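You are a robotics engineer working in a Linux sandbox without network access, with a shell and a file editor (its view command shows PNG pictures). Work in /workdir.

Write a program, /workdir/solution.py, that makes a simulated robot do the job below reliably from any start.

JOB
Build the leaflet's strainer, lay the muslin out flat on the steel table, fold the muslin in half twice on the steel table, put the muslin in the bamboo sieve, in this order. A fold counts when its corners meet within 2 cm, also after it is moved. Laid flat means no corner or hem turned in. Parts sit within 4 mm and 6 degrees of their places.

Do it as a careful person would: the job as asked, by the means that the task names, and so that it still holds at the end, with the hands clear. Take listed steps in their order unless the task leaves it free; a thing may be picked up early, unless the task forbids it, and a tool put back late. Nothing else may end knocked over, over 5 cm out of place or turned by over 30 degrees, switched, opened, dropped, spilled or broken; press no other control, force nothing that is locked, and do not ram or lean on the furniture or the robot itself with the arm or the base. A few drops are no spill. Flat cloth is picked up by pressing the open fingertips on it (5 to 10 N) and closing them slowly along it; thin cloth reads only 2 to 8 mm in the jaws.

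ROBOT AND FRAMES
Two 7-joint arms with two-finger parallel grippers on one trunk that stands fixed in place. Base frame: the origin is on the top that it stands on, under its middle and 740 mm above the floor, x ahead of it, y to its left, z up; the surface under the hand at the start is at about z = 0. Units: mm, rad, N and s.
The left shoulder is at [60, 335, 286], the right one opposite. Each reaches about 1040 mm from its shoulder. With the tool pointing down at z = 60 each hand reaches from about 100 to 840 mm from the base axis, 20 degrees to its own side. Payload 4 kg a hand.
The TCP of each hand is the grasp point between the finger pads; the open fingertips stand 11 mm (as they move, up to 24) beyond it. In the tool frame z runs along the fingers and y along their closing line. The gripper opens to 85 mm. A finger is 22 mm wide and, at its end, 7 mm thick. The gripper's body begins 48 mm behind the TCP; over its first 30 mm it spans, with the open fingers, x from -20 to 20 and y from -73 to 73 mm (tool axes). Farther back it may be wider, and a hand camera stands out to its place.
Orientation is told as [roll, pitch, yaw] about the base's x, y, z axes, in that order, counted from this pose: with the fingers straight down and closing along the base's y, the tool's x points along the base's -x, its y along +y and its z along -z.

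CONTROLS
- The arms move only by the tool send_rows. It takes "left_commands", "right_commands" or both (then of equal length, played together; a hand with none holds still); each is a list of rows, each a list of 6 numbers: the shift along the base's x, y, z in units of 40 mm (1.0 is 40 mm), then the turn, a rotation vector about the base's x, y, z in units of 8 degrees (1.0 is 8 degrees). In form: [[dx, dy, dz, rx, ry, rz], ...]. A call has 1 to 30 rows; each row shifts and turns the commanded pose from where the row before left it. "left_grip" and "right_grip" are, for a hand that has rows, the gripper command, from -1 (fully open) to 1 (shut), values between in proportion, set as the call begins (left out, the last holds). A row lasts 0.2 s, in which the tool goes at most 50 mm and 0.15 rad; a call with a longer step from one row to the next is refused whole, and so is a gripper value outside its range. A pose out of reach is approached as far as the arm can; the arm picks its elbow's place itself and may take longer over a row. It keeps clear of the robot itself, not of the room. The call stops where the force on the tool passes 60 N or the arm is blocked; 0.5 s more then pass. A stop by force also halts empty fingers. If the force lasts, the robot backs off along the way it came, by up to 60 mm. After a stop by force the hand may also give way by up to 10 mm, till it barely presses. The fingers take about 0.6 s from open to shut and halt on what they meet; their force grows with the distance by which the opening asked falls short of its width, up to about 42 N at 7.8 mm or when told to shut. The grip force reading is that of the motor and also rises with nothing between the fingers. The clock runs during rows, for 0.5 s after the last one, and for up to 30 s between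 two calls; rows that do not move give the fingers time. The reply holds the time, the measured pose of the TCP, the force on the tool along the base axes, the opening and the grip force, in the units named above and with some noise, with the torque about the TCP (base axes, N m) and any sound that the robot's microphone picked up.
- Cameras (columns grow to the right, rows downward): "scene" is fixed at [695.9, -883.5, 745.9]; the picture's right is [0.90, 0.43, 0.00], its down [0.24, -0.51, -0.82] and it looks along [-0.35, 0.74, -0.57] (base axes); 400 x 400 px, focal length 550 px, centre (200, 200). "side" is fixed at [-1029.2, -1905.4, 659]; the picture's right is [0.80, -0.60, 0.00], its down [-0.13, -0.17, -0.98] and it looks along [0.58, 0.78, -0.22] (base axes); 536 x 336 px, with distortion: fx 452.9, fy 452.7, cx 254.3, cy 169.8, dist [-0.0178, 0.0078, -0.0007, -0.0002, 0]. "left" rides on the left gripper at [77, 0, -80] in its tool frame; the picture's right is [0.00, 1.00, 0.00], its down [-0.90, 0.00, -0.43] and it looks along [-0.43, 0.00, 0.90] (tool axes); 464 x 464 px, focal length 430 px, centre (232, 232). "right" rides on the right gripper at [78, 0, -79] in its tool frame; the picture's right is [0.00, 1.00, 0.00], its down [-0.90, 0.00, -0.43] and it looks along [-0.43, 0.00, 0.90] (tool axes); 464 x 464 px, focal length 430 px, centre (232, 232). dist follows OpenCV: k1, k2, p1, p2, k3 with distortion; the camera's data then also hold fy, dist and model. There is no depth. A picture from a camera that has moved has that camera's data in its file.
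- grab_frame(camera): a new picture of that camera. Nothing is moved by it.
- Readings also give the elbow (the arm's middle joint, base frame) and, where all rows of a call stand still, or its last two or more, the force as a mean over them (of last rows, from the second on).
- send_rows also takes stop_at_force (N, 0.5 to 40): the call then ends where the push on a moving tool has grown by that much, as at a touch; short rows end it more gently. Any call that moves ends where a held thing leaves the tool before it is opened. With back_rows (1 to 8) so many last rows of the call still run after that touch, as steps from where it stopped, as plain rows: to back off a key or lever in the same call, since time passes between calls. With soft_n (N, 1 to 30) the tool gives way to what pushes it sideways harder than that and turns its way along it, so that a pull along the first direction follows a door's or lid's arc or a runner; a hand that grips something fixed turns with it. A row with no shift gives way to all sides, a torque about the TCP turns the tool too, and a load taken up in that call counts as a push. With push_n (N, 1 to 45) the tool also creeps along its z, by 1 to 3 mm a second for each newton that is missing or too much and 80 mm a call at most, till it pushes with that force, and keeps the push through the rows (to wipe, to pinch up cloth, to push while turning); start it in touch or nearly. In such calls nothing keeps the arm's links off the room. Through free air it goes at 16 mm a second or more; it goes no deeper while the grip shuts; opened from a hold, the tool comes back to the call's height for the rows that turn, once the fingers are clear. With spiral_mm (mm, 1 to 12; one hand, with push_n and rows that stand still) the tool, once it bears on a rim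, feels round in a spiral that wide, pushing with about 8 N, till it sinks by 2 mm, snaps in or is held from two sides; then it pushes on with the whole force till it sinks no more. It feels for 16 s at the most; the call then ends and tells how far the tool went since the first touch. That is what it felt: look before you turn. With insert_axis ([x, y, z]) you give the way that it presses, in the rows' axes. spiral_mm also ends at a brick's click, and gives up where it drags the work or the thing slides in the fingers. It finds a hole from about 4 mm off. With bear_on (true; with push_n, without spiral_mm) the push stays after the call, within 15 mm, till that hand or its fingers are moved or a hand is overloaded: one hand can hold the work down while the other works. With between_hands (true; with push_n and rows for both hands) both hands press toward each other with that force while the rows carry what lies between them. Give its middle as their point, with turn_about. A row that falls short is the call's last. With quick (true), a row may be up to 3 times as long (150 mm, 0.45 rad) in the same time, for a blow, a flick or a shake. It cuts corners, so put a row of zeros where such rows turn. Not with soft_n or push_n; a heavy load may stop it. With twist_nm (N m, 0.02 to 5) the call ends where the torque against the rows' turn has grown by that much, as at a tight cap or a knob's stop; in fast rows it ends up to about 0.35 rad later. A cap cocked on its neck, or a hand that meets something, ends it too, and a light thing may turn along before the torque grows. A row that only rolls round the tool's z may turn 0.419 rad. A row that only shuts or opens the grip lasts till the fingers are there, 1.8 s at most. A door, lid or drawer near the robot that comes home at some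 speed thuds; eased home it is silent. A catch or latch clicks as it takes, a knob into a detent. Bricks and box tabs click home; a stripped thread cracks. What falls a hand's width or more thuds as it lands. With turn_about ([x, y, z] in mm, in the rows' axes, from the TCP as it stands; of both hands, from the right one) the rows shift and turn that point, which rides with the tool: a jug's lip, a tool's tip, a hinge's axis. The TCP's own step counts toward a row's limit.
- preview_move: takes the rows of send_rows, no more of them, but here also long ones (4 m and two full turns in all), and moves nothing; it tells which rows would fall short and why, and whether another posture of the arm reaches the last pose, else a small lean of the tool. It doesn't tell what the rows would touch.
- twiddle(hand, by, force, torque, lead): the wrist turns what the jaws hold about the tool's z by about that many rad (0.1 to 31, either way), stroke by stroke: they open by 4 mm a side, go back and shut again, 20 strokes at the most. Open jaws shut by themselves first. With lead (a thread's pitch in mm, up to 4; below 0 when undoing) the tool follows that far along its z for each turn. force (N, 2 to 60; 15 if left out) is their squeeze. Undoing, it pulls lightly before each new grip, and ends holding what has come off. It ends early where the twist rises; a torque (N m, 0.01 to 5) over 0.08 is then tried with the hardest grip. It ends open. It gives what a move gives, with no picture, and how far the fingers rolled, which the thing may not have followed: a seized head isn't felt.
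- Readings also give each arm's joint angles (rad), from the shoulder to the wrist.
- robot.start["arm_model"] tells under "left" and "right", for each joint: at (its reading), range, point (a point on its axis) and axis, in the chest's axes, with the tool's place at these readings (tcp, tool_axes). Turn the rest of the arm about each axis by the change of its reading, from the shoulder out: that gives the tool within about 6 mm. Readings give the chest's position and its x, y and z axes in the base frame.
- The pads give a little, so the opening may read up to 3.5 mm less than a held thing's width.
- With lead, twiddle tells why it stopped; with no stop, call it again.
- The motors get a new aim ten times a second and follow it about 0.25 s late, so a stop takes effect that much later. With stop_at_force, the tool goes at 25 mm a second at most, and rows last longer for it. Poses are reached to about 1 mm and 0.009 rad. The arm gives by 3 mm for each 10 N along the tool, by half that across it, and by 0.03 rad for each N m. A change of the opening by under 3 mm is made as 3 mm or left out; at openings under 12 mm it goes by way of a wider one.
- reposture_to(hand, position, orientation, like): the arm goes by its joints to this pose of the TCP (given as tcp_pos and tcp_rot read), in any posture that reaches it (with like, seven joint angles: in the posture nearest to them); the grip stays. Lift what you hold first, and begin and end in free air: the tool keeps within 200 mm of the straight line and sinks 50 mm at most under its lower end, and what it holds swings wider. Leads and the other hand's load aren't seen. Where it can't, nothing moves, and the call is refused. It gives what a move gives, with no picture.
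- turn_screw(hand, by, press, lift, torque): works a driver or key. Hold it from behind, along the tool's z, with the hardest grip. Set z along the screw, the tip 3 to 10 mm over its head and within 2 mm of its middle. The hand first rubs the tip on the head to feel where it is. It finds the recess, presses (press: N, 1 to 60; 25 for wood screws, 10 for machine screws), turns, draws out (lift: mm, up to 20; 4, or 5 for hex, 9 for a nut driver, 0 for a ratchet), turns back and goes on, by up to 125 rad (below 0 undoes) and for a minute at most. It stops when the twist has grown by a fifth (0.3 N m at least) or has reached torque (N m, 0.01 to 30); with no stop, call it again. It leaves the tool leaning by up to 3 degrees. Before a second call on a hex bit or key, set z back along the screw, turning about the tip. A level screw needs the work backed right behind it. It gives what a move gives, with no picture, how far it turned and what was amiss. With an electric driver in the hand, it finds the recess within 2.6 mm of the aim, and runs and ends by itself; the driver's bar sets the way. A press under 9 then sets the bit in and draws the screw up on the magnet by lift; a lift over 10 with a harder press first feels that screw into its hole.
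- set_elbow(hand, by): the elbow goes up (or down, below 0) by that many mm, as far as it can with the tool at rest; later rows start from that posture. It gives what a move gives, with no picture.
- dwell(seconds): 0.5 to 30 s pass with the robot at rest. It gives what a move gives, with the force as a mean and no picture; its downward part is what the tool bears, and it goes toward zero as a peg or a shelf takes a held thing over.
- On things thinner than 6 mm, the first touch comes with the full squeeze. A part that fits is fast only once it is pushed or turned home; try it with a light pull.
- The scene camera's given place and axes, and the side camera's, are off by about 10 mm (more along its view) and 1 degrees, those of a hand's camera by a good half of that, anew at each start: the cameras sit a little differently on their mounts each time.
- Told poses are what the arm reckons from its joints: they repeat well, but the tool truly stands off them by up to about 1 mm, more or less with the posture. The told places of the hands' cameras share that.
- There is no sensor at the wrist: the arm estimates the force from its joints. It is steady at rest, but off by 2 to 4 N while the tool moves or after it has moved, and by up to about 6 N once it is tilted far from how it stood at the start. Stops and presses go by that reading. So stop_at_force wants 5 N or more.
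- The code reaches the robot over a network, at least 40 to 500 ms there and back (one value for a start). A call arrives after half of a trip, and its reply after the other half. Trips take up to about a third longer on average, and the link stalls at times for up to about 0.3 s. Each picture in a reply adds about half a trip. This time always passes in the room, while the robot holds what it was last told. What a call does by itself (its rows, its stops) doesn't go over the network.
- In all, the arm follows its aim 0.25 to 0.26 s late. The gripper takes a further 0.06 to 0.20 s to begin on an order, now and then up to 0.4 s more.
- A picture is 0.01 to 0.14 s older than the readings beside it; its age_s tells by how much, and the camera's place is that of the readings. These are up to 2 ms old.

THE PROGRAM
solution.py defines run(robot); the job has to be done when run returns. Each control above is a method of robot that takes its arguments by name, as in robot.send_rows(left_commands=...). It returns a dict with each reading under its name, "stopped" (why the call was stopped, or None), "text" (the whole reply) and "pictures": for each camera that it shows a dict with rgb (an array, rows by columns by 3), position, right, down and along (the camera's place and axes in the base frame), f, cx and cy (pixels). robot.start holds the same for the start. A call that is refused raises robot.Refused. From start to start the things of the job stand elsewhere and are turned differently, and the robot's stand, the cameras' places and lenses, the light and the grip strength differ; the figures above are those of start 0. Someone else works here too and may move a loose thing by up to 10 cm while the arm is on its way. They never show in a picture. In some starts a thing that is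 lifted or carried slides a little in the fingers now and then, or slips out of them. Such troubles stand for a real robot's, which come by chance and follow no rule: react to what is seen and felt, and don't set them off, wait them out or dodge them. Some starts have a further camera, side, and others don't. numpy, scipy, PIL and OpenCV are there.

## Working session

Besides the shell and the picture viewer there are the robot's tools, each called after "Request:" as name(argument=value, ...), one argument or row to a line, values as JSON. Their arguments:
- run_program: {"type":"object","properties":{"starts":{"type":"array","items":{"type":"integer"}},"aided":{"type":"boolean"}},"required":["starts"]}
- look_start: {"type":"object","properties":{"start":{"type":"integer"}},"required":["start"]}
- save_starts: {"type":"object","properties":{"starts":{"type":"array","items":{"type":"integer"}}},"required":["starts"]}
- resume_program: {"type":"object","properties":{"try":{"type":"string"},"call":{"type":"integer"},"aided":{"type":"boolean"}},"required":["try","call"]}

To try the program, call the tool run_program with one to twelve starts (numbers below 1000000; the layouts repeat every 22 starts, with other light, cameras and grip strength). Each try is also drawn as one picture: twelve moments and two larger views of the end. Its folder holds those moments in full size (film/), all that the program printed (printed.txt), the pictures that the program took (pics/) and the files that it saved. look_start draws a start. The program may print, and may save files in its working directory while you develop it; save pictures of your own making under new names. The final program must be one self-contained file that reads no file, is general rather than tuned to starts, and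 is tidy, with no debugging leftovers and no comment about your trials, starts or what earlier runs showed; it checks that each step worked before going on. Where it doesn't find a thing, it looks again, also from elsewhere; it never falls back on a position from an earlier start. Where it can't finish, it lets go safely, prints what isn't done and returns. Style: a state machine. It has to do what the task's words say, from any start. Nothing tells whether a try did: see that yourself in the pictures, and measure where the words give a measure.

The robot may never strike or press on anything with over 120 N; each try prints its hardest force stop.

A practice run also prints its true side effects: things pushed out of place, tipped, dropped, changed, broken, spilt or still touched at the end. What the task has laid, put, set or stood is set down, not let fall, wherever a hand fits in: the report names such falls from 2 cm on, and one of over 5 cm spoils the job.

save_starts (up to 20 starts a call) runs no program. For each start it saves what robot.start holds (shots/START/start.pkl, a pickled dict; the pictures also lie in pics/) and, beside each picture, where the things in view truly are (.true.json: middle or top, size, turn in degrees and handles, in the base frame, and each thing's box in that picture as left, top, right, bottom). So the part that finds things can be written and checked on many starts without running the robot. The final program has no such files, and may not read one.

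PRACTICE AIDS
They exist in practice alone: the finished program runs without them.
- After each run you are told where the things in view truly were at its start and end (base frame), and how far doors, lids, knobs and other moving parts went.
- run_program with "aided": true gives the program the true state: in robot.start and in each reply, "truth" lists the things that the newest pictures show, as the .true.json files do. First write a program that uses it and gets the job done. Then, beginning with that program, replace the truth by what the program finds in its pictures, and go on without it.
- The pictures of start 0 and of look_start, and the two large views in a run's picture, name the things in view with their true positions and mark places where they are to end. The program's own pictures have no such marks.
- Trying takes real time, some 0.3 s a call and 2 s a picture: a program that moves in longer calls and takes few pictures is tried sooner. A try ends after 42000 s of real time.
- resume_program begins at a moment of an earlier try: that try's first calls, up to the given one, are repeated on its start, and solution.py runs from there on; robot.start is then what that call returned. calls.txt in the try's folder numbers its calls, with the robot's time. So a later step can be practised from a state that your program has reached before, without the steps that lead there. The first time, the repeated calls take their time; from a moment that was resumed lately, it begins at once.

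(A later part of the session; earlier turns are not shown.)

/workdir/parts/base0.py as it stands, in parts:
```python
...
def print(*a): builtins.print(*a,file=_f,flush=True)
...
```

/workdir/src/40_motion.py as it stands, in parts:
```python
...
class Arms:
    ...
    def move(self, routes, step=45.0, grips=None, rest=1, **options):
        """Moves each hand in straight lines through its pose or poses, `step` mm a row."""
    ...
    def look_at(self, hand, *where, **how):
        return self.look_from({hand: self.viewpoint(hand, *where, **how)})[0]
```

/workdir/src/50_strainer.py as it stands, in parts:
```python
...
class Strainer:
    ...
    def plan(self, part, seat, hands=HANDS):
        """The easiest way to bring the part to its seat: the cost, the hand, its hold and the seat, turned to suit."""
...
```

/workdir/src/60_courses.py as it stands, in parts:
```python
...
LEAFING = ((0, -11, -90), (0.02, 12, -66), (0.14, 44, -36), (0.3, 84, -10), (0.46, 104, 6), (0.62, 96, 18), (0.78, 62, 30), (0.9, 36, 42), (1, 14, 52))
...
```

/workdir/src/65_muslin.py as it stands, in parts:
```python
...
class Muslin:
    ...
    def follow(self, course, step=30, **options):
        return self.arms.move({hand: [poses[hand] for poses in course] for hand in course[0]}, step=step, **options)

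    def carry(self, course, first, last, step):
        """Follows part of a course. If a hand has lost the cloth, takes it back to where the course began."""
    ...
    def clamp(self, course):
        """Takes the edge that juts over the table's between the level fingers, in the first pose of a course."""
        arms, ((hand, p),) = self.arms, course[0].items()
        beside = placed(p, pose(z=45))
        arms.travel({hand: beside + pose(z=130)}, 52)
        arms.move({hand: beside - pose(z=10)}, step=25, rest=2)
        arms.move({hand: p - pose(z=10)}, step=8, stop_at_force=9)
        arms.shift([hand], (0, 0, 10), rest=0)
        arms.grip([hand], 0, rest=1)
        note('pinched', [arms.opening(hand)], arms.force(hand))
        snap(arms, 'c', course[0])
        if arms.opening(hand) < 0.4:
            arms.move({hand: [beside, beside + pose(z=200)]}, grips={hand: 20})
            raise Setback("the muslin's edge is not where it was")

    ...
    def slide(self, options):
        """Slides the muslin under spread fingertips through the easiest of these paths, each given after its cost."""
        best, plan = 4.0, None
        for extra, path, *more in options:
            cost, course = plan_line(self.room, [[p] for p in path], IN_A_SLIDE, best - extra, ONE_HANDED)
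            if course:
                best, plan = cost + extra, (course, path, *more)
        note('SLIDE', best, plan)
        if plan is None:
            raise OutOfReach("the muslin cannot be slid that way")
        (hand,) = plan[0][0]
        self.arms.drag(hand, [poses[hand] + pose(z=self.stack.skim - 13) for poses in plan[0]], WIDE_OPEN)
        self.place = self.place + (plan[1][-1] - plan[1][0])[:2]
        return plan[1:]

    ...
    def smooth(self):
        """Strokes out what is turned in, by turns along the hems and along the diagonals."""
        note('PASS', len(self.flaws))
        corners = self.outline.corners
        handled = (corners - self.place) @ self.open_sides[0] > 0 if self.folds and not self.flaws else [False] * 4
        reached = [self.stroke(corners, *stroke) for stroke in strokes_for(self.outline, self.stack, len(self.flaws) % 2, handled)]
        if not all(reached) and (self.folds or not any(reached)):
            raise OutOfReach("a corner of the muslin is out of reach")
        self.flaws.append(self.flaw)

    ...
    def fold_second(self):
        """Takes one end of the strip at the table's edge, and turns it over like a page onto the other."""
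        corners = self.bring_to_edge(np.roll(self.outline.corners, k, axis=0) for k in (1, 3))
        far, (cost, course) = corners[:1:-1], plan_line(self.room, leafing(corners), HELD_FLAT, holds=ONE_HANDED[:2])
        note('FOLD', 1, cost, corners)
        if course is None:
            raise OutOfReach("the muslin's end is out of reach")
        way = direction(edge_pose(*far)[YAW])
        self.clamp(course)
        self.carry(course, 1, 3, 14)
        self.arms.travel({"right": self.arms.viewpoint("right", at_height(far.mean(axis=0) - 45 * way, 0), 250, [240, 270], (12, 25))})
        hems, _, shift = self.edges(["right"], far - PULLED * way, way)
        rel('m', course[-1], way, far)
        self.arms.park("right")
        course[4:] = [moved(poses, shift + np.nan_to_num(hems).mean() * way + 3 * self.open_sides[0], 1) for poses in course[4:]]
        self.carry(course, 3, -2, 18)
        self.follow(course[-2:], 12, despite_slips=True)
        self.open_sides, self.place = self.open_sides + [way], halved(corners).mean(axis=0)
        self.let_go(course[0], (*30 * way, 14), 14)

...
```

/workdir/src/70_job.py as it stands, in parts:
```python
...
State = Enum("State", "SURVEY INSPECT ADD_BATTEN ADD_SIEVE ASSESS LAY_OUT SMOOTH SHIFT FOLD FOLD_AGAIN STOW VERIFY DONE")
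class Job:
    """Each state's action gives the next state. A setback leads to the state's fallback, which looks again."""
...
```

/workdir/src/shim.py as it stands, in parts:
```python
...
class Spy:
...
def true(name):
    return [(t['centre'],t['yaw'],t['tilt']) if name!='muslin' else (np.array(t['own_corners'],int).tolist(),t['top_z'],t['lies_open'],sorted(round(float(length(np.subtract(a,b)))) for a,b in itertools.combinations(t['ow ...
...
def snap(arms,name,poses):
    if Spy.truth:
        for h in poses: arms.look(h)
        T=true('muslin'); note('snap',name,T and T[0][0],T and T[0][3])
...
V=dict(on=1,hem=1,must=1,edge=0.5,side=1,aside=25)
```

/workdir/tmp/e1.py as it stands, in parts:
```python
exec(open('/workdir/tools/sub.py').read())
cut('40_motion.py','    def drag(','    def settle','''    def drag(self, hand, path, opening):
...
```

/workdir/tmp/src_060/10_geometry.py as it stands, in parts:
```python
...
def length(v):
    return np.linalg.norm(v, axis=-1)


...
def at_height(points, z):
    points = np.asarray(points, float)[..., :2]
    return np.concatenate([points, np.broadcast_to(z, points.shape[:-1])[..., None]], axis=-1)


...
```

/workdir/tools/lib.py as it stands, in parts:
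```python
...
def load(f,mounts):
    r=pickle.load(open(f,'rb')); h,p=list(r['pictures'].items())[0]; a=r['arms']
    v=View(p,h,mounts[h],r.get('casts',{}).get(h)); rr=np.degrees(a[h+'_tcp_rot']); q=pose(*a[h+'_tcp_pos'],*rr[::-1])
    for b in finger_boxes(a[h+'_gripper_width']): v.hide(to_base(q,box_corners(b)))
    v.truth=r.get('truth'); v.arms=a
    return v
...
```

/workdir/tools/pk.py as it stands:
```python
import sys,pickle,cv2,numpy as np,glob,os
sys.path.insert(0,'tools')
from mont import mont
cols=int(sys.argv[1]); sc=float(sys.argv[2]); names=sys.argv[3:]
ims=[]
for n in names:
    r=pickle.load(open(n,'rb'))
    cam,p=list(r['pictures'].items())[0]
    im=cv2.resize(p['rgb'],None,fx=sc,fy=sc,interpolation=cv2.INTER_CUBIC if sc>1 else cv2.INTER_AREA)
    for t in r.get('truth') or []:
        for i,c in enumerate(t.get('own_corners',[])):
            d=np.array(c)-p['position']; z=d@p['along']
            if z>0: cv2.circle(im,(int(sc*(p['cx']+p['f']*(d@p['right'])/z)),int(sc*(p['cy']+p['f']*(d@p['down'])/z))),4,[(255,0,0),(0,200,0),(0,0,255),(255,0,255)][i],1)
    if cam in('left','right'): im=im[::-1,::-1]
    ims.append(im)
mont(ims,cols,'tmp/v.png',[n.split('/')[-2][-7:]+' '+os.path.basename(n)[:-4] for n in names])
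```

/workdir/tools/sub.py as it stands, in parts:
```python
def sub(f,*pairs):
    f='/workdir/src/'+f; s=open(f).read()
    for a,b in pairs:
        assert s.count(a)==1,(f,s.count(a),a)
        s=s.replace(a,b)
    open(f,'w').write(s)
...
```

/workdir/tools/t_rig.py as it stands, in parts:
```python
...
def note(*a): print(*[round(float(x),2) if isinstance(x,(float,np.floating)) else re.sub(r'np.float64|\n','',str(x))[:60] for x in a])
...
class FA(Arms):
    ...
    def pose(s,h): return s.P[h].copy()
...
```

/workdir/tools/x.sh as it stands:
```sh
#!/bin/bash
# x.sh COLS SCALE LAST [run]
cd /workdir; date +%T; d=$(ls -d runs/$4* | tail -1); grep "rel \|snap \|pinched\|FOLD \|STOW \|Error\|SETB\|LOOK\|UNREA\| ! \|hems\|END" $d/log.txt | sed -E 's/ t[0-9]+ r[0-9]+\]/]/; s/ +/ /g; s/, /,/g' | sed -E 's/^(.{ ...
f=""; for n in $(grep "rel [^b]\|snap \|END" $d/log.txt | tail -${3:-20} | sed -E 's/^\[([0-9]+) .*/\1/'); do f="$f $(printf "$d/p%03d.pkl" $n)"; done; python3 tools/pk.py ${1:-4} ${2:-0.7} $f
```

```bash
cd /workdir; cat src/10_geometry.py src/30_outline.py
```

```text
"""Builds the strainer, spreads the muslin, folds it twice and lays it in the sieve.

Lengths are in mm and angles in degrees, in the base frame. A pose is an array
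[x, y, z, yaw, pitch, roll]; for a thing, x, y, z is the middle of its underside.
"""
import copy
import itertools
import re
from collections import Counter
from contextlib import suppress
from dataclasses import dataclass, field
from enum import Enum
from functools import cached_property
from typing import Callable

import cv2
import numpy as np
from scipy.ndimage import gaussian_filter1d
from scipy.optimize import least_squares
from scipy.signal import find_peaks
from scipy.spatial.transform import Rotation

HANDS = ("left", "right")
OTHER = {"left": "right", "right": "left"}
SIDE = {"left": 1, "right": -1}
YAW, PITCH, ROLL = 3, 4, 5


class Setback(Exception):
    """A step did not work, but may be tried again."""


# ---------------------------------------------------------------- geometry

def pose(x=0.0, y=0.0, z=0.0, yaw=0.0, pitch=0.0, roll=0.0):
    return np.array([x, y, z, yaw, pitch, roll], float)


def axes_of(p):
    """The rotation matrix of a pose."""
    (cy, cp, cr), (sy, sp, sr) = np.cos(np.radians(p[3:])), np.sin(np.radians(p[3:]))
    return np.array([[cy * cp, cy * sp * sr - sy * cr, cy * sp * cr + sy * sr],
                     [sy * cp, sy * sp * sr + cy * cr, sy * sp * cr - cy * sr],
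                     [-sp, cp * sr, cp * cr]])


def to_base(p, points):
    return np.asarray(points, float) @ axes_of(p).T + p[:3]


def to_local(p, points):
    return (np.asarray(points, float) - p[:3]) @ axes_of(p)


def pose_from(place, axes, yaw_near):
    roll, pitch, yaw = Rotation.from_matrix(axes).as_euler("xyz", degrees=True)
    return pose(*place, yaw_near + wrap(yaw - yaw_near), pitch, roll)


def placed(frame, local):
    """A pose that is given in this frame, in the base frame."""
    return pose_from(to_base(frame, local[:3]), axes_of(frame) @ axes_of(local), frame[3] + local[3])


def seen_from(frame, p):
    """A pose that is given in the base frame, in this frame."""
    return pose_from(to_local(frame, p[:3]), axes_of(frame).T @ axes_of(p), p[3] - frame[3])


def wrap(angle, period=360.0):
    return (angle + period / 2) % period - period / 2


def length(v):
    return np.linalg.norm(v, axis=-1)


def unit(v):
    v = np.asarray(v, float)
    return v / (length(v)[..., None] + 1e-9)


def heading(v):
    return np.degrees(np.arctan2(v[1], v[0]))


def direction(angle):
    return np.array([np.cos(np.radians(angle)), np.sin(np.radians(angle))])


def across(v):
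    """A vector of the plane, turned a quarter to the left."""
    return np.stack([-v[..., 1], v[..., 0]], axis=-1)


def at_height(points, z):
    points = np.asarray(points, float)[..., :2]
    return np.concatenate([points, np.broadcast_to(z, points.shape[:-1])[..., None]], axis=-1)


def box_corners(box):
    return np.array(list(itertools.product(*box)), float)


def between(a, b, count):
    """So many evenly spaced poses after a, up to b."""
    return a + np.multiply.outer(np.arange(1, count + 1) / count, b - a)


# ---------------------------------------------------------------- the muslin's outline

FINE = Grid((-20, -340), (700, 520), 1.5)


@dataclass
class Tip:
    """A place where the outline comes to a point."""
    place: np.ndarray
    outward: np.ndarray
    angle: float
    index: int


@dataclass
class Outline:
    points: np.ndarray   # 2 mm apart, anticlockwise
    hidden: np.ndarray   # those of them beyond which no camera could see

    @cached_property
    def area(self):
        return cv2.contourArea(self.points)

    @cached_property
    def middle(self):
        moments = cv2.moments(self.points)
        return np.array([moments["m10"], moments["m01"]]) / moments["m00"]

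    @cached_property
    def box(self):
        """The corners of the smallest rectangle round it, anticlockwise, with a long side first."""
        corners = cv2.boxPoints(cv2.minAreaRect(self.points)).astype(float)
        corners = corners[np.argsort(heading((corners - corners.mean(axis=0)).T))]
        return np.roll(corners, -length(np.diff(corners[:3], axis=0)).argmax(), axis=0)

    @cached_property
    def size(self):
        return length(np.diff(self.box[:3], axis=0))

    @cached_property
    def corners(self):
        """Where the lines of its four sides meet, in the order of the box's corners."""
        lines = []
        for a, b in zip(self.box, np.roll(self.box, -1, axis=0)):
            along, inside = (self.points - a) @ (b - a) / length(b - a) ** 2, (self.points - self.middle) @ across(b - a)
            side = self.points[(np.abs(along - 0.5) < 0.38) & (inside < 0)]
            way, point = cv2.fitLine(side, cv2.DIST_HUBER, 0, 0.01, 0.01).reshape(2, 2)
            lines.append(np.cross([*point, 1], [*way, 0]))
        meetings = np.cross(np.roll(lines, 1, axis=0), lines)
        return meetings[:, :2] / meetings[:, 2:]

    @cached_property
    def sides(self):
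        return length(np.roll(self.corners, -1, axis=0) - self.corners)

    @cached_property
    def dents(self):
        """How far the outline stays from each of its corners."""
        return length(self.corners[:, None] - self.points).min(axis=1)

    @cached_property
    def tips(self):
        behind, ahead = (unit(sum(np.roll(self.points, way * k, axis=0) - self.points for k in range(8, 22)))
                         for way in (1, -1))
        angles = (heading(behind.T) - heading(ahead.T)) % 360
        sharpest = np.min([np.roll(angles, k) for k in range(-11, 12)], axis=0)
        return [Tip(self.points[k].astype(float), -unit(behind[k] + ahead[k]), angles[k], k)
                for k in np.flatnonzero((angles == sharpest) & (angles < 155))]

    def stretch(self, first, second):
        """The outline's points from one tip on to another."""
        return np.roll(self.points, -first.index, axis=0)[:(second.index - first.index) % len(self.points) + 1]


def find_cloth(views, room):
    """The outline of what is warm in colour in every view of it and has a sharp edge, unlike the steel's reflections."""
    x, y = FINE.points.transpose(2, 0, 1)
    on_table = (x < room.wall - 10) & (y < room.left_edge - 6)
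    maps, proofs = [], 0
    for view in views:
        for solid in room.solids():
            view.hide(solid)
        glare = cv2.GaussianBlur(view.rgb[..., 0], (0, 0), 0.8) > 246
        maps.append(view.from_above(np.maximum(view.warmth, np.where(glare, 0.06, -1)), FINE, 2))
        proofs = proofs + view.from_above(2 - glare, FINE, 2)[0]
    seen = on_table & (proofs > 1.5)
    warmth = np.min([np.where(clear, warm, 1) for warm, clear in maps], axis=0) * seen
    disc = cv2.getStructuringElement(cv2.MORPH_ELLIPSE, (9, 9))
    smooth = cv2.GaussianBlur(warmth, (0, 0), 1)
    contrast = np.max([cv2.morphologyEx(cv2.GaussianBlur(warm, (0, 0), 1), cv2.MORPH_GRADIENT, disc)
                       * cv2.erode(np.uint8(clear), disc, iterations=2) for warm, clear in maps], axis=0)
    best, core = 3.0, None
    for level in np.arange(0.015, 0.061, 0.005):
        patches = cv2.morphologyEx(np.uint8((smooth > level) & (smooth < 0.13)), cv2.MORPH_OPEN, np.ones((3, 3)))
        for rim in cv2.findContours(patches, cv2.RETR_EXTERNAL, cv2.CHAIN_APPROX_NONE)[0]:
            score = (np.minimum(contrast[rim[:, 0, 1], rim[:, 0, 0]], 0.06) - 0.025).sum()
            if score > best and cv2.contourArea(rim) * FINE.cell ** 2 > 2500:
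                best, core = score, cv2.fillPoly(np.zeros_like(patches), [rim], 1)
    if core is None:
        return None
    high, low = cv2.dilate(smooth, disc), cv2.erode(smooth, disc)
    edge = (2 * warmth > high + low) & (high - low > 0.025)
    cloth = (cv2.dilate(core, disc) & edge) | cv2.erode(core, np.ones((3, 3)))
    rim = max(cv2.findContours(cloth, cv2.RETR_EXTERNAL, cv2.CHAIN_APPROX_NONE)[0], key=len)[:, 0]
    points = gaussian_filter1d(FINE.place(rim), 1.2, axis=0, mode="wrap")
    run = np.cumsum(length(points - np.roll(points, 1, axis=0)))
    points = np.column_stack([np.interp(np.arange(0, run[-1], 2), run, v, period=run[-1]) for v in points.T])
    hidden = sample(cv2.erode(np.uint8(seen), disc), FINE.pixel(points)[None])[0] < 0.5
    return Outline(np.float32(points), points[hidden])


def hem_beyond(view, point, outward, reach):
    """How far beyond the point the outermost sharp edge lies in a close view, or None. The steel's reflections are blurred."""
    steps = np.arange(-reach, reach, 0.3)
    lines = point + steps[:, None] * outward + np.arange(-8.5, 9, 0.5)[:, None, None] * across(outward)
    pixels = view.project(at_height(lines, 2))
    colours = sample(np.sqrt(view.balanced), pixels).reshape(7, 5, -1, 3).mean(axis=1)
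    colours += 2 * (colours - colours.mean(axis=2, keepdims=True))
    fine, coarse = (gaussian_filter1d(colours, width, axis=1, order=1) for width in (2, 9))
    visible = cv2.erode(sample(view.clear, pixels), np.ones((1, 15))).reshape(7, 5, -1).min(axis=1) > 0.99
    found = []
    for sharpness in (length(fine) - length(coarse)) * visible:
        peaks, _ = find_peaks(sharpness, height=max(0.15, 0.2 * sharpness.max()))
        found.extend(steps[peaks[-1:]])
    if len(found) > 3 and np.sort(np.abs(found - np.median(found)))[3] < 3:
        return np.median(found)
    return None


def edge_beyond(view, point, outward, along):
    """The same for a stretch of edge that leads away from the point, or not a number."""
    found = [beyond for step in (20, 35, 50) if (beyond := hem_beyond(view, point + step * along, outward, 28)) is not None]
    return np.median(found) if found else np.nan
```

```bash
cd /workdir; ls runs | tail -30; for r in 065 066 067 068; do echo "=== $r"; d=$(ls -d runs/$r* | tail -1); grep "snap \|FOLD \|SLIDE\|LOOK\|pinched\|hems" $d/log.txt | sed -E 's/ t[0-9]+ r[0-9]+\]/]/; s/ +/ /g; s/, /,/g' | cut -c1-220; done
```

```text
050_start103
051_start104
051_start108
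051_start109
051_start110
051_start111
051_start112
051_start113
051_start114
051_start115
051_start116
051_start117
051_start99
052_start103
053_start103
054_start103
055_start103
056_start103
057_start103
058_start103
059_start103
060_start103
061_start103
062_start103
063_start103
064_start103
065_start103
066_start103
067_start103
068_start103
=== 065
[3] LOOK 2 0.95 [308.9 310.7 313.4 300.6] [10.8 7.5 10.9 5.3] [326.6 125.7] [([[321,340,10],[536,131,1],[324,-86,1],[112,123,1]],13.0,0.96,[298,300,301,303,424,426])]
[3] FOLD 0.08 [([227.6,-12. ,2. ]),([227.6,-6. ,2. ])] [([225.8,-12. ,-20. ]),([225.8,-6. ,-20. ])]
[6] hems [[(1.70),nan],[(3.20),nan]] [(1.89),(6.64)]
[9] pinched [1.9,1.9]
[15] hems [[(-0.39),(14.00)],[(-0.39),(13.70)]] [(1.69),(-7.69)]
[18] hems [[(-0.39),(4.70)],[(0.20),(5.30)]] [(1.69),(-8.14)]
[30] LOOK 2 0.48 [313.4 155.5 315.8 155.1] [13.8 6.9 4.2 3.9] [377.6 65.9] [([[537,129,9],[528,134,1],[323,-95,1],[320,-63,18]],18.0,0.49,[13,36,287,290,307,310])]
[45] LOOK 2 0.49 [315. 154.7 313.7 159.1] [4.2 1.8 4.4 3.4] [380.8 64. ] [([[544,129,4],[532,132,1],[323,-96,1],[340,-103,15]],17.0,0.51,[13,23,304,309,309,315])]
[45] FOLD slide 0.03 [381.3 64.9 0. -41.6 0. 0. ] [330. 269.8 0. 0. 0. 0. ] [([228.4,-6. ,0. ]),([228.4,0. ,0. ])] [([270.,-6.,0.]),([270.,0.,0.])]
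[52] FOLD leaf 0.02 [[407.4 427.6] [252.6 426.3] [250.5 112.6] [409.5 112.7]] [([362.4,428.3,-3. ,180.5,0. ,90. ]),([362.5,336.5,111.3,180.3,0. ,18. ]),([362.4,180.6,94.1,180.1,-0. ,-36. ])]
[61] pinched 1.9 [-0.2 1.5 0.6]
[78] LOOK 2 0.25 [164.7 156.7 148.5 160. ] [19.5 3. 0.5 0.6] [337.8 190.6] [([[407,109,14],[394,115,19],[403,119,1],[423,130,5]],31.0,0.26,[15,17,21,23,28,36])]
=== 066
[6] LOOK 4 0.44 [281.8 153.5 282.2 158. ] [9. 3.3 1.9 2.2] [330.3 251.9] [([[408,427,5],[398,419,-6],[394,112,1],[411,117,15]],17.0,0.5,[17,23,303,307,310,315])]
[6] FOLD leaf 0.02 [[407.4 427.6] [252.6 426.3] [250.5 112.6] [409.5 112.7]] [([335.4,428. ,-3. ,180.5,0. ,90. ]),([335.6,336.6,70.2,180.4,0. ,-35. ]),([335.4,142.6,56.1,180.1,-0. ,-56. ])]
[15] pinched 1.9 [-0.4 3.1 1.9]
[33] LOOK 2 0.26 [157. 167.7 167.3 152.7] [ 7.9 12.4 3.9 5.5] [332.3 195.4] [([[408,112,8],[393,118,17],[396,131,1],[417,140,1]],25.0,0.26,[18,21,23,24,30,36])]
=== 067
[3] LOOK 2 0.95 [308.8 310.5 313. 300.5] [10.1 7.4 10.4 5.8] [326.6 125.7] [([[321,340,10],[536,131,1],[324,-86,1],[112,123,1]],13.0,0.96,[298,300,301,303,424,426])]
[3] FOLD 0 [(2.02),(1.56),(0.08),(3.92)] [([227.6,-12. ,2. ]),([227.6,-6. ,2. ])] [([225.8,-12. ,-20. ]),([225.8,-6. ,-20. ])]
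[6] hems [[(1.70),nan],[(3.20),nan]] [(0.39),(5.74)]
[9] pinched [1.9,1.9]
[13] hems [[(0.20),(13.40)],[(0.50),(14.60)]] [(1.69),(-8.29)]
[16] hems [[(-0.09),(12.80)],[(3.20),(11.90)]] [(-0.09),(-8.89)]
[22] snap u [[525,138,16],[533,125,1],[326,-98,1],[309,-59,9]] [21,43,290,292,304,309]
[26] LOOK 2 0.48 [312.7 151.9 316. 153.8] [4.6 6.8 5.2 5.4] [374.6 65.2] [([[525,138,16],[533,125,1],[326,-98,1],[309,-59,9]],20.0,0.49,[21,43,290,292,304,309])]
[41] LOOK 2 0.49 [315.3 153.3 312.3 155.3] [1.8 5.9 6.1 3.9] [375.8 63.3] [([[535,130,12],[537,121,1],[321,-104,1],[319,-95,17]],20.0,0.5,[14,18,307,312,312,317])]
[41] SLIDE 0.0 ([{'left': ([375.9,64. ,24. ,136.2,0. ,0. ])},{'left': ([410. ,220.1,24. ,180. ,0. ,0. ])},{'left': ([410. ,270.1,24. ,180. ,0. ,0. ])}],[([ 375.9,64. ,0. ,-133.8,0. ,0. ]),([410. ,220.1,0. ,-90. ,0. ,0. ]
[49] FOLD 1 0.07 [[486.6 428. ] [333.4 426. ] [332.4 113.7] [487.6 112.7]]
[54] pinched [1.9] [-2.3 2.4 6.2]
[55] snap c [[484,425,9],[489,419,-4],[487,110,1],[480,115,17]] [15,18,305,309,310,315]
[58] hems [[(26.60),nan],[(26.30),nan]] [(1.09),(-0.79)]
[64] snap u [[440,124,4],[469,120,4],[487,105,1],[482,110,15]] [16,20,24,29,46,51]
[69] LOOK 2 0.24 [153.3 157.1 156.9 155.5] [0.5 2.5 2.6 1.3] [410.7 185.1] [([[440,124,4],[469,120,4],[487,105,1],[482,110,15]],22.0,0.26,[16,20,24,29,46,51])]
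[75] SLIDE 0.0 ([{'left': ([410.9,184.9,24. ,89.7,0. ,0. ])},{'left': ([410. ,299.5,24. ,180. ,0. ,0. ])},{'left': ([410. ,349.5,24. ,180. ,0. ,0. ])}],[([410.9,184.9,0. ,179.7,0. ,0. ]),([410. ,299.5,0. ,270. ,0. ,0. ])
[88] pinched [3.1] [-1.2 1.1 5.2]
[89] snap c [[477,403,3],[471,429,11],[478,407,-16],[481,428,5]] [12,19,25,28,30,36]
[94] snap e [[407,-322,101],[398,-340,126],[401,-300,98],[412,-327,123]] [19,23,23,32,38,49]
[97] snap u [[408,-316,90],[405,-303,111],[407,-289,88],[412,-295,103]] [13,17,25,25,27,27]
=== 068
[3] LOOK 2 0.48 [315.7 153.1 310.7 154.7] [2.2 4. 7.4 3.4] [376. 62.8] [([[535,130,12],[537,121,1],[321,-104,1],[319,-95,17]],20.0,0.5,[14,18,307,312,312,317])]
[3] SLIDE 0.0 ([{'left': ([376.1,63.9,24. ,136.5,0. ,0. ])},{'left': ([410. ,220.4,24. ,180. ,0. ,0. ])},{'left': ([410. ,270.4,24. ,180. ,0. ,0. ])}],[([ 376.1,63.9,0. ,-133.5,0. ,0. ]),([410. ,220.4,0. ,-90. ,0. ,0. ])
[11] FOLD 1 0.07 [[486.5 428.1] [333.5 425.9] [332.7 115.2] [487.3 112.4]]
[16] pinched [1.9] [ 0. 0.7 -0.6]
[17] snap c [[459,433,-43],[468,416,-46],[485,148,1],[476,155,17]] [19,20,269,273,285,290]
[19] snap w1 [[442,442,-14],[450,419,-31],[485,148,1],[476,155,17]] [20,30,270,275,291,298]
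[21] snap w2 [[460,405,29],[427,416,12],[485,148,1],[476,155,17]] [20,39,251,260,266,274]
[23] hems [[(-24.39),nan],[(-24.69),nan]] [(-1.89),(-1.69)]
[26] snap w3 [[464,367,85],[418,362,50],[485,148,1],[476,155,17]] [20,58,217,223,230,235]
[28] snap w4 [[477,336,111],[418,340,71],[485,148,1],[476,155,17]] [20,71,201,204,215,218]
[30] snap w5 [[479,232,96],[425,302,69],[485,148,1],[476,155,17]] [20,92,110,127,164,179]
[32] snap w6 [[475,188,54],[420,259,37],[485,148,1],[476,155,17]] [20,50,67,91,120,134]
[36] snap u [[487,154,16],[422,210,8],[485,147,1],[482,152,8]] [9,10,17,83,86,89]
[40] LOOK 2 0.24 [155.6 150.6 156.6 159.3] [5.9 3.4 2.1 2.8] [409.8 225.2] [([[487,154,16],[422,210,8],[485,147,1],[482,152,8]],22.0,0.26,[9,10,17,83,86,89])]
```

```bash
cd /workdir; tools/x.sh 4 0.7 12 068 >/dev/null; python3 - <<'E'
import pickle,glob
p=pickle.load(open(sorted(glob.glob('runs/068*/p0*.pkl'))[-1],'rb'))
for t in p['truth']:
    if t['name']=='muslin': print(t)
E
```

```text
{'name': 'muslin', 'centre': [412.0, 226.0, 5.0], 'corners': [[330.0, 303.0, 10.0], [331.0, 150.0, 7.0], [485.0, 147.0, 1.0], [489.0, 300.0, 6.0]], 'top_z': 22.0, 'own_corners': [[487.0, 154.0, 16.0], [422.0, 210.0, 8.0], [485.0, 147.0, 1.0], [482.0, 152.0, 8.0]], 'lies_open': 0.26}
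```

View /workdir/tmp/v.png

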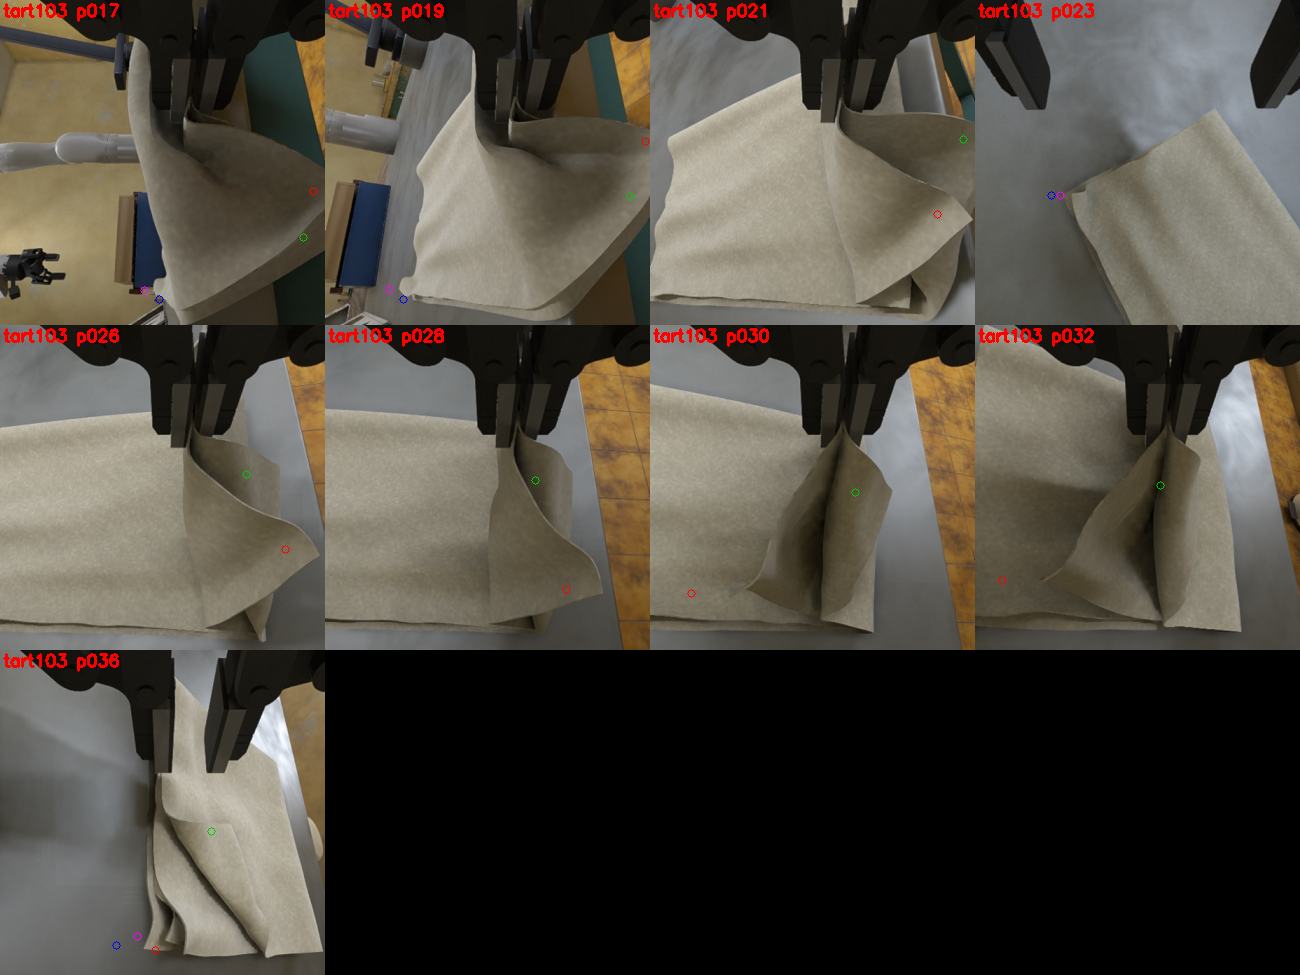

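```bash
cd /workdir; d=runs/068_start103; ls $d $d/film $d/pics | head -80; sed -n '186,206p' $d/calls.txt | cut -c1-200; head -30 $d/log.txt | cut -c1-250
```

```text
runs/068_start103:
calls.txt
film
film.png
log.txt
p002.pkl
p003.pkl
p017.pkl
p019.pkl
p021.pkl
p023.pkl
p026.pkl
p028.pkl
p030.pkl
p032.pkl
p036.pkl
p039.pkl
p040.pkl
pics
printed.txt
solution.py
state.pk

runs/068_start103/film:
00_364s.png
01_384s.png
02_384s.png
03_406s.png
04_430s.png
05_456s.png
06_456s.png
07_480s.png
08_506s.png
09_533s.png
10_533s.png
11_541s.png

runs/068_start103/pics:
228_right.json
228_right.png
230_left.json
230_left.png
231_right.json
231_right.png
246_left.json
246_left.png
248_left.json
248_left.png
251_left.json
251_left.png
253_right.json
253_right.png
256_left.json
256_left.png
258_left.json
258_left.png
260_left.json
260_left.png
262_left.json
262_left.png
267_left.json
267_left.png
270_left.json
270_left.png
271_right.json
271_right.png
186 459.1 s grab_frame
187 464.0 s send_rows
188 464.4 s grab_frame
189 465.0 s grab_frame
190 469.1 s send_rows
191 473.1 s reposture_to
192 476.6 s send_rows
193 478.0 s send_rows
194 480.1 s send_rows
195 482.4 s send_rows
196 488.2 s send_rows
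197 490.1 s send_rows
198 494.2 s send_rows
199 496.7 s send_rows
200 499.6 s send_rows
201 500.7 s send_rows
202 502.5 s send_rows
203 502.9 s grab_frame
204 505.2 s send_rows
205 505.6 s grab_frame
206 507.8 s send_rows
[3 t464 r235] LOOK 2 0.48 [315.7 153.1 310.7 154.7] [2.2 4.  7.4 3.4] [376.   62.8] [([[535, 130, 12], [537, 121, 1], [321, -104, 1], [319, -95, 17]], 20.0, 0.5, [14, 18, 307, 312, 312, 317])]
[3 t464 r236] SLIDE 0.0 ([{'left': ([376.1,  63.9,  24. , 136.5,   0. ,   0. ])}, {'left': ([410. , 220.4,  24. , 180. ,   0. ,   0. ])}, {'left': ([410. , 270.4,  24. , 180. ,   0. ,   0. ])}], [([ 376.1,   63.9,    0. , -133.5,    0. ,    0. ]), ([
[5 t473 r243]    ! reposture_to []
[11 t490 r309] FOLD 1 0.07 [[486.5 428.1] [333.5 425.9] [332.7 115.2] [487.3 112.4]]
[16 t502 r325] pinched [1.9] [ 0.   0.7 -0.6]
[17 t502 r328] snap c [[459, 433, -43], [468, 416, -46], [485, 148, 1], [476, 155, 17]] [19, 20, 269, 273, 285, 290]
[19 t505 r349] snap w1 [[442, 442, -14], [450, 419, -31], [485, 148, 1], [476, 155, 17]] [20, 30, 270, 275, 291, 298]
[21 t508 r366] snap w2 [[460, 405, 29], [427, 416, 12], [485, 148, 1], [476, 155, 17]] [20, 39, 251, 260, 266, 274]
[23 t513 r400] hems [[(-24.39), nan], [(-24.69), nan]] [(-1.89), (-1.69)]
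[23 t513 r400] rel m l2(-3,-74,1) l3(-9,-65,17)
[26 t519 r446] snap w3 [[464, 367, 85], [418, 362, 50], [485, 148, 1], [476, 155, 17]] [20, 58, 217, 223, 230, 235]
[28 t522 r463] snap w4 [[477, 336, 111], [418, 340, 71], [485, 148, 1], [476, 155, 17]] [20, 71, 201, 204, 215, 218]
[30 t524 r480] snap w5 [[479, 232, 96], [425, 302, 69], [485, 148, 1], [476, 155, 17]] [20, 92, 110, 127, 164, 179]
[32 t527 r499] snap w6 [[475, 188, 54], [420, 259, 37], [485, 148, 1], [476, 155, 17]] [20, 50, 67, 91, 120, 134]
[36 t533 r531] snap u [[487, 154, 16], [422, 210, 8], [485, 147, 1], [482, 152, 8]] [9, 10, 17, 83, 86, 89]
[40 t539 r537] LOOK 2 0.24 [155.6 150.6 156.6 159.3] [5.9 3.4 2.1 2.8] [409.8 225.2] [([[487, 154, 16], [422, 210, 8], [485, 147, 1], [482, 152, 8]], 22.0, 0.26, [9, 10, 17, 83, 86, 89])]
```

```bash
cd /workdir; cat runs/068_start103/printed.txt | head; sed -n '186,203p' runs/067_start103/calls.txt; python3 - <<'E'
import cv2,glob,numpy as np
fs=sorted(glob.glob('runs/068_start103/film/*.png'))[6:10]
im=[cv2.imread(f) for f in fs]; print(im[0].shape)
cv2.imwrite('tmp/v.png',np.vstack([np.hstack(im[:2]),np.hstack(im[2:])]))
E
```

```text
186 459.1 s grab_frame
187 463.2 s send_rows
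188 467.0 s reposture_to
189 470.5 s send_rows
190 471.9 s send_rows
191 474.1 s send_rows
192 476.4 s send_rows
193 481.9 s send_rows
194 483.8 s send_rows
195 487.8 s send_rows
196 490.3 s send_rows
197 493.2 s send_rows
198 494.3 s send_rows
199 496.1 s send_rows
200 496.5 s grab_frame
201 500.4 s send_rows
202 504.6 s send_rows
203 505.0 s grab_frame
(400, 640, 3)
```

View /workdir/tmp/v.png

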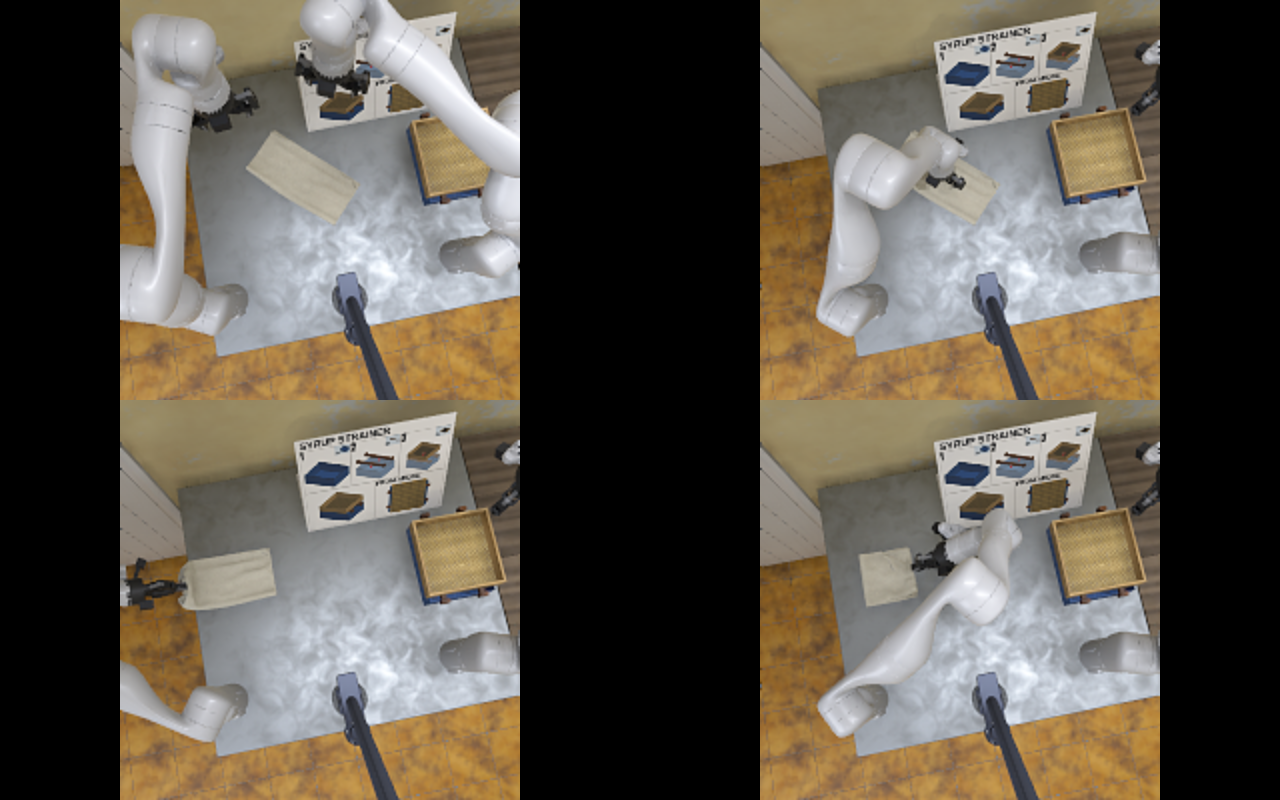

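```bash
cd /workdir; cp -r src tmp/src_068; python3 - <<'E'
exec(open('/workdir/tools/sub.py').read())
sub('src/65_muslin.py',
("""        arms.move({hand: p - pose(z=10)}, step=8, stop_at_force=9)
""","""        snap(arms, 'b', course[0])
        arms.move({hand: p - pose(z=10)}, step=8, stop_at_force=9)
        snap(arms, 'a', course[0])
"""),
("""        self.place = self.place + (plan[1][-1]""","""        snap(self.arms, 's', [hand])
        self.place = self.place + (plan[1][-1]"""),
("@ self.open_sides[0] > 0 if","@ self.open_sides[-1] > 0 if"))
E
cat tools/sub.py; cat > tmp/r_full.py <<'E'
LEAFS=[LEAFING,((0,-11,-90),(0.02,12,-58),(0.12,38,-20),(0.28,70,8),(0.46,88,24),(0.62,84,32),(0.78,58,36),(0.9,34,42),(1,14,52))]
def run(robot):
  global LEAFING
  try:
    k=int(np.sum(robot.start['pictures']['scene']['rgb'][::50,::50]))
    V.update(leaf=k%2,side=[1,-1][k//2%2]); LEAFING=LEAFS[V['leaf']]; note('VAR',{k:V[k] for k in ('leaf','side')})
    job=Job(Spy(robot)); a,f,n=job.states[State.ASSESS]
    def assess():
        s=a(); M=job.muslin
        if time.time()-_T0>(2400 if M.folds==0 else 3300): return State.DONE
        if s is State.STOW:
            job.arms.look_at('left',at_height(M.place,0),260,[180],[0]); note('snap','top')
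            C=np.array(true('muslin')[0][0])[:,:2]
            if len(M.flaws)<1 and max(length(p-q) for p in C for q in C)>25: return State.SMOOTH
        return s
    job.states[State.ASSESS]=(assess,f,16); job.run()
  except Exception as e: note(traceback.format_exc()); print('EXC',e)
E
tools/mk.sh tmp/r_full.py
```

```text
def sub(f,*pairs):
    f='/workdir/src/'+f; s=open(f).read()
    for a,b in pairs:
        assert s.count(a)==1,(f,s.count(a),a)
        s=s.replace(a,b)
    open(f,'w').write(s)
def cut(f,a,b,new):
    f='/workdir/src/'+f; s=open(f).read(); i=s.index(a); j=s.index(b,i) if b else len(s); open(f,'w').write(s[:i]+new+s[j:])
Traceback (most recent call last):
  File "<stdin>", line 2, in <module>
  File "<string>", line 2, in sub
FileNotFoundError: [Errno 2] No such file or directory: '/workdir/src/src/65_muslin.py'
```

```bash
cd /workdir; python3 - <<'E'
exec(open('/workdir/tools/sub.py').read())
sub('65_muslin.py',
("""        arms.move({hand: p - pose(z=10)}, step=8, stop_at_force=9)
""","""        snap(arms, 'b', course[0])
        arms.move({hand: p - pose(z=10)}, step=8, stop_at_force=9)
        snap(arms, 'a', course[0])
"""),
("""        self.place = self.place + (plan[1][-1]""","""        snap(self.arms, 's', [hand])
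        self.place = self.place + (plan[1][-1]"""),
("""        self.carry(course, 3, -2, 18)
        self.follow(course[-2:], 12, despite_slips=True)
        self.open_sides, self.place = self.open_sides""","""        self.carry(course, 3, -2, 18)
        snap(self.arms, 'w', course[0])
        self.follow(course[-2:], 12, despite_slips=True)
        self.open_sides, self.place = self.open_sides"""),
("@ self.open_sides[0] > 0 if","@ self.open_sides[-1] > 0 if"))
E
tools/mk.sh tmp/r_full.py
```

```text
(no output)
```

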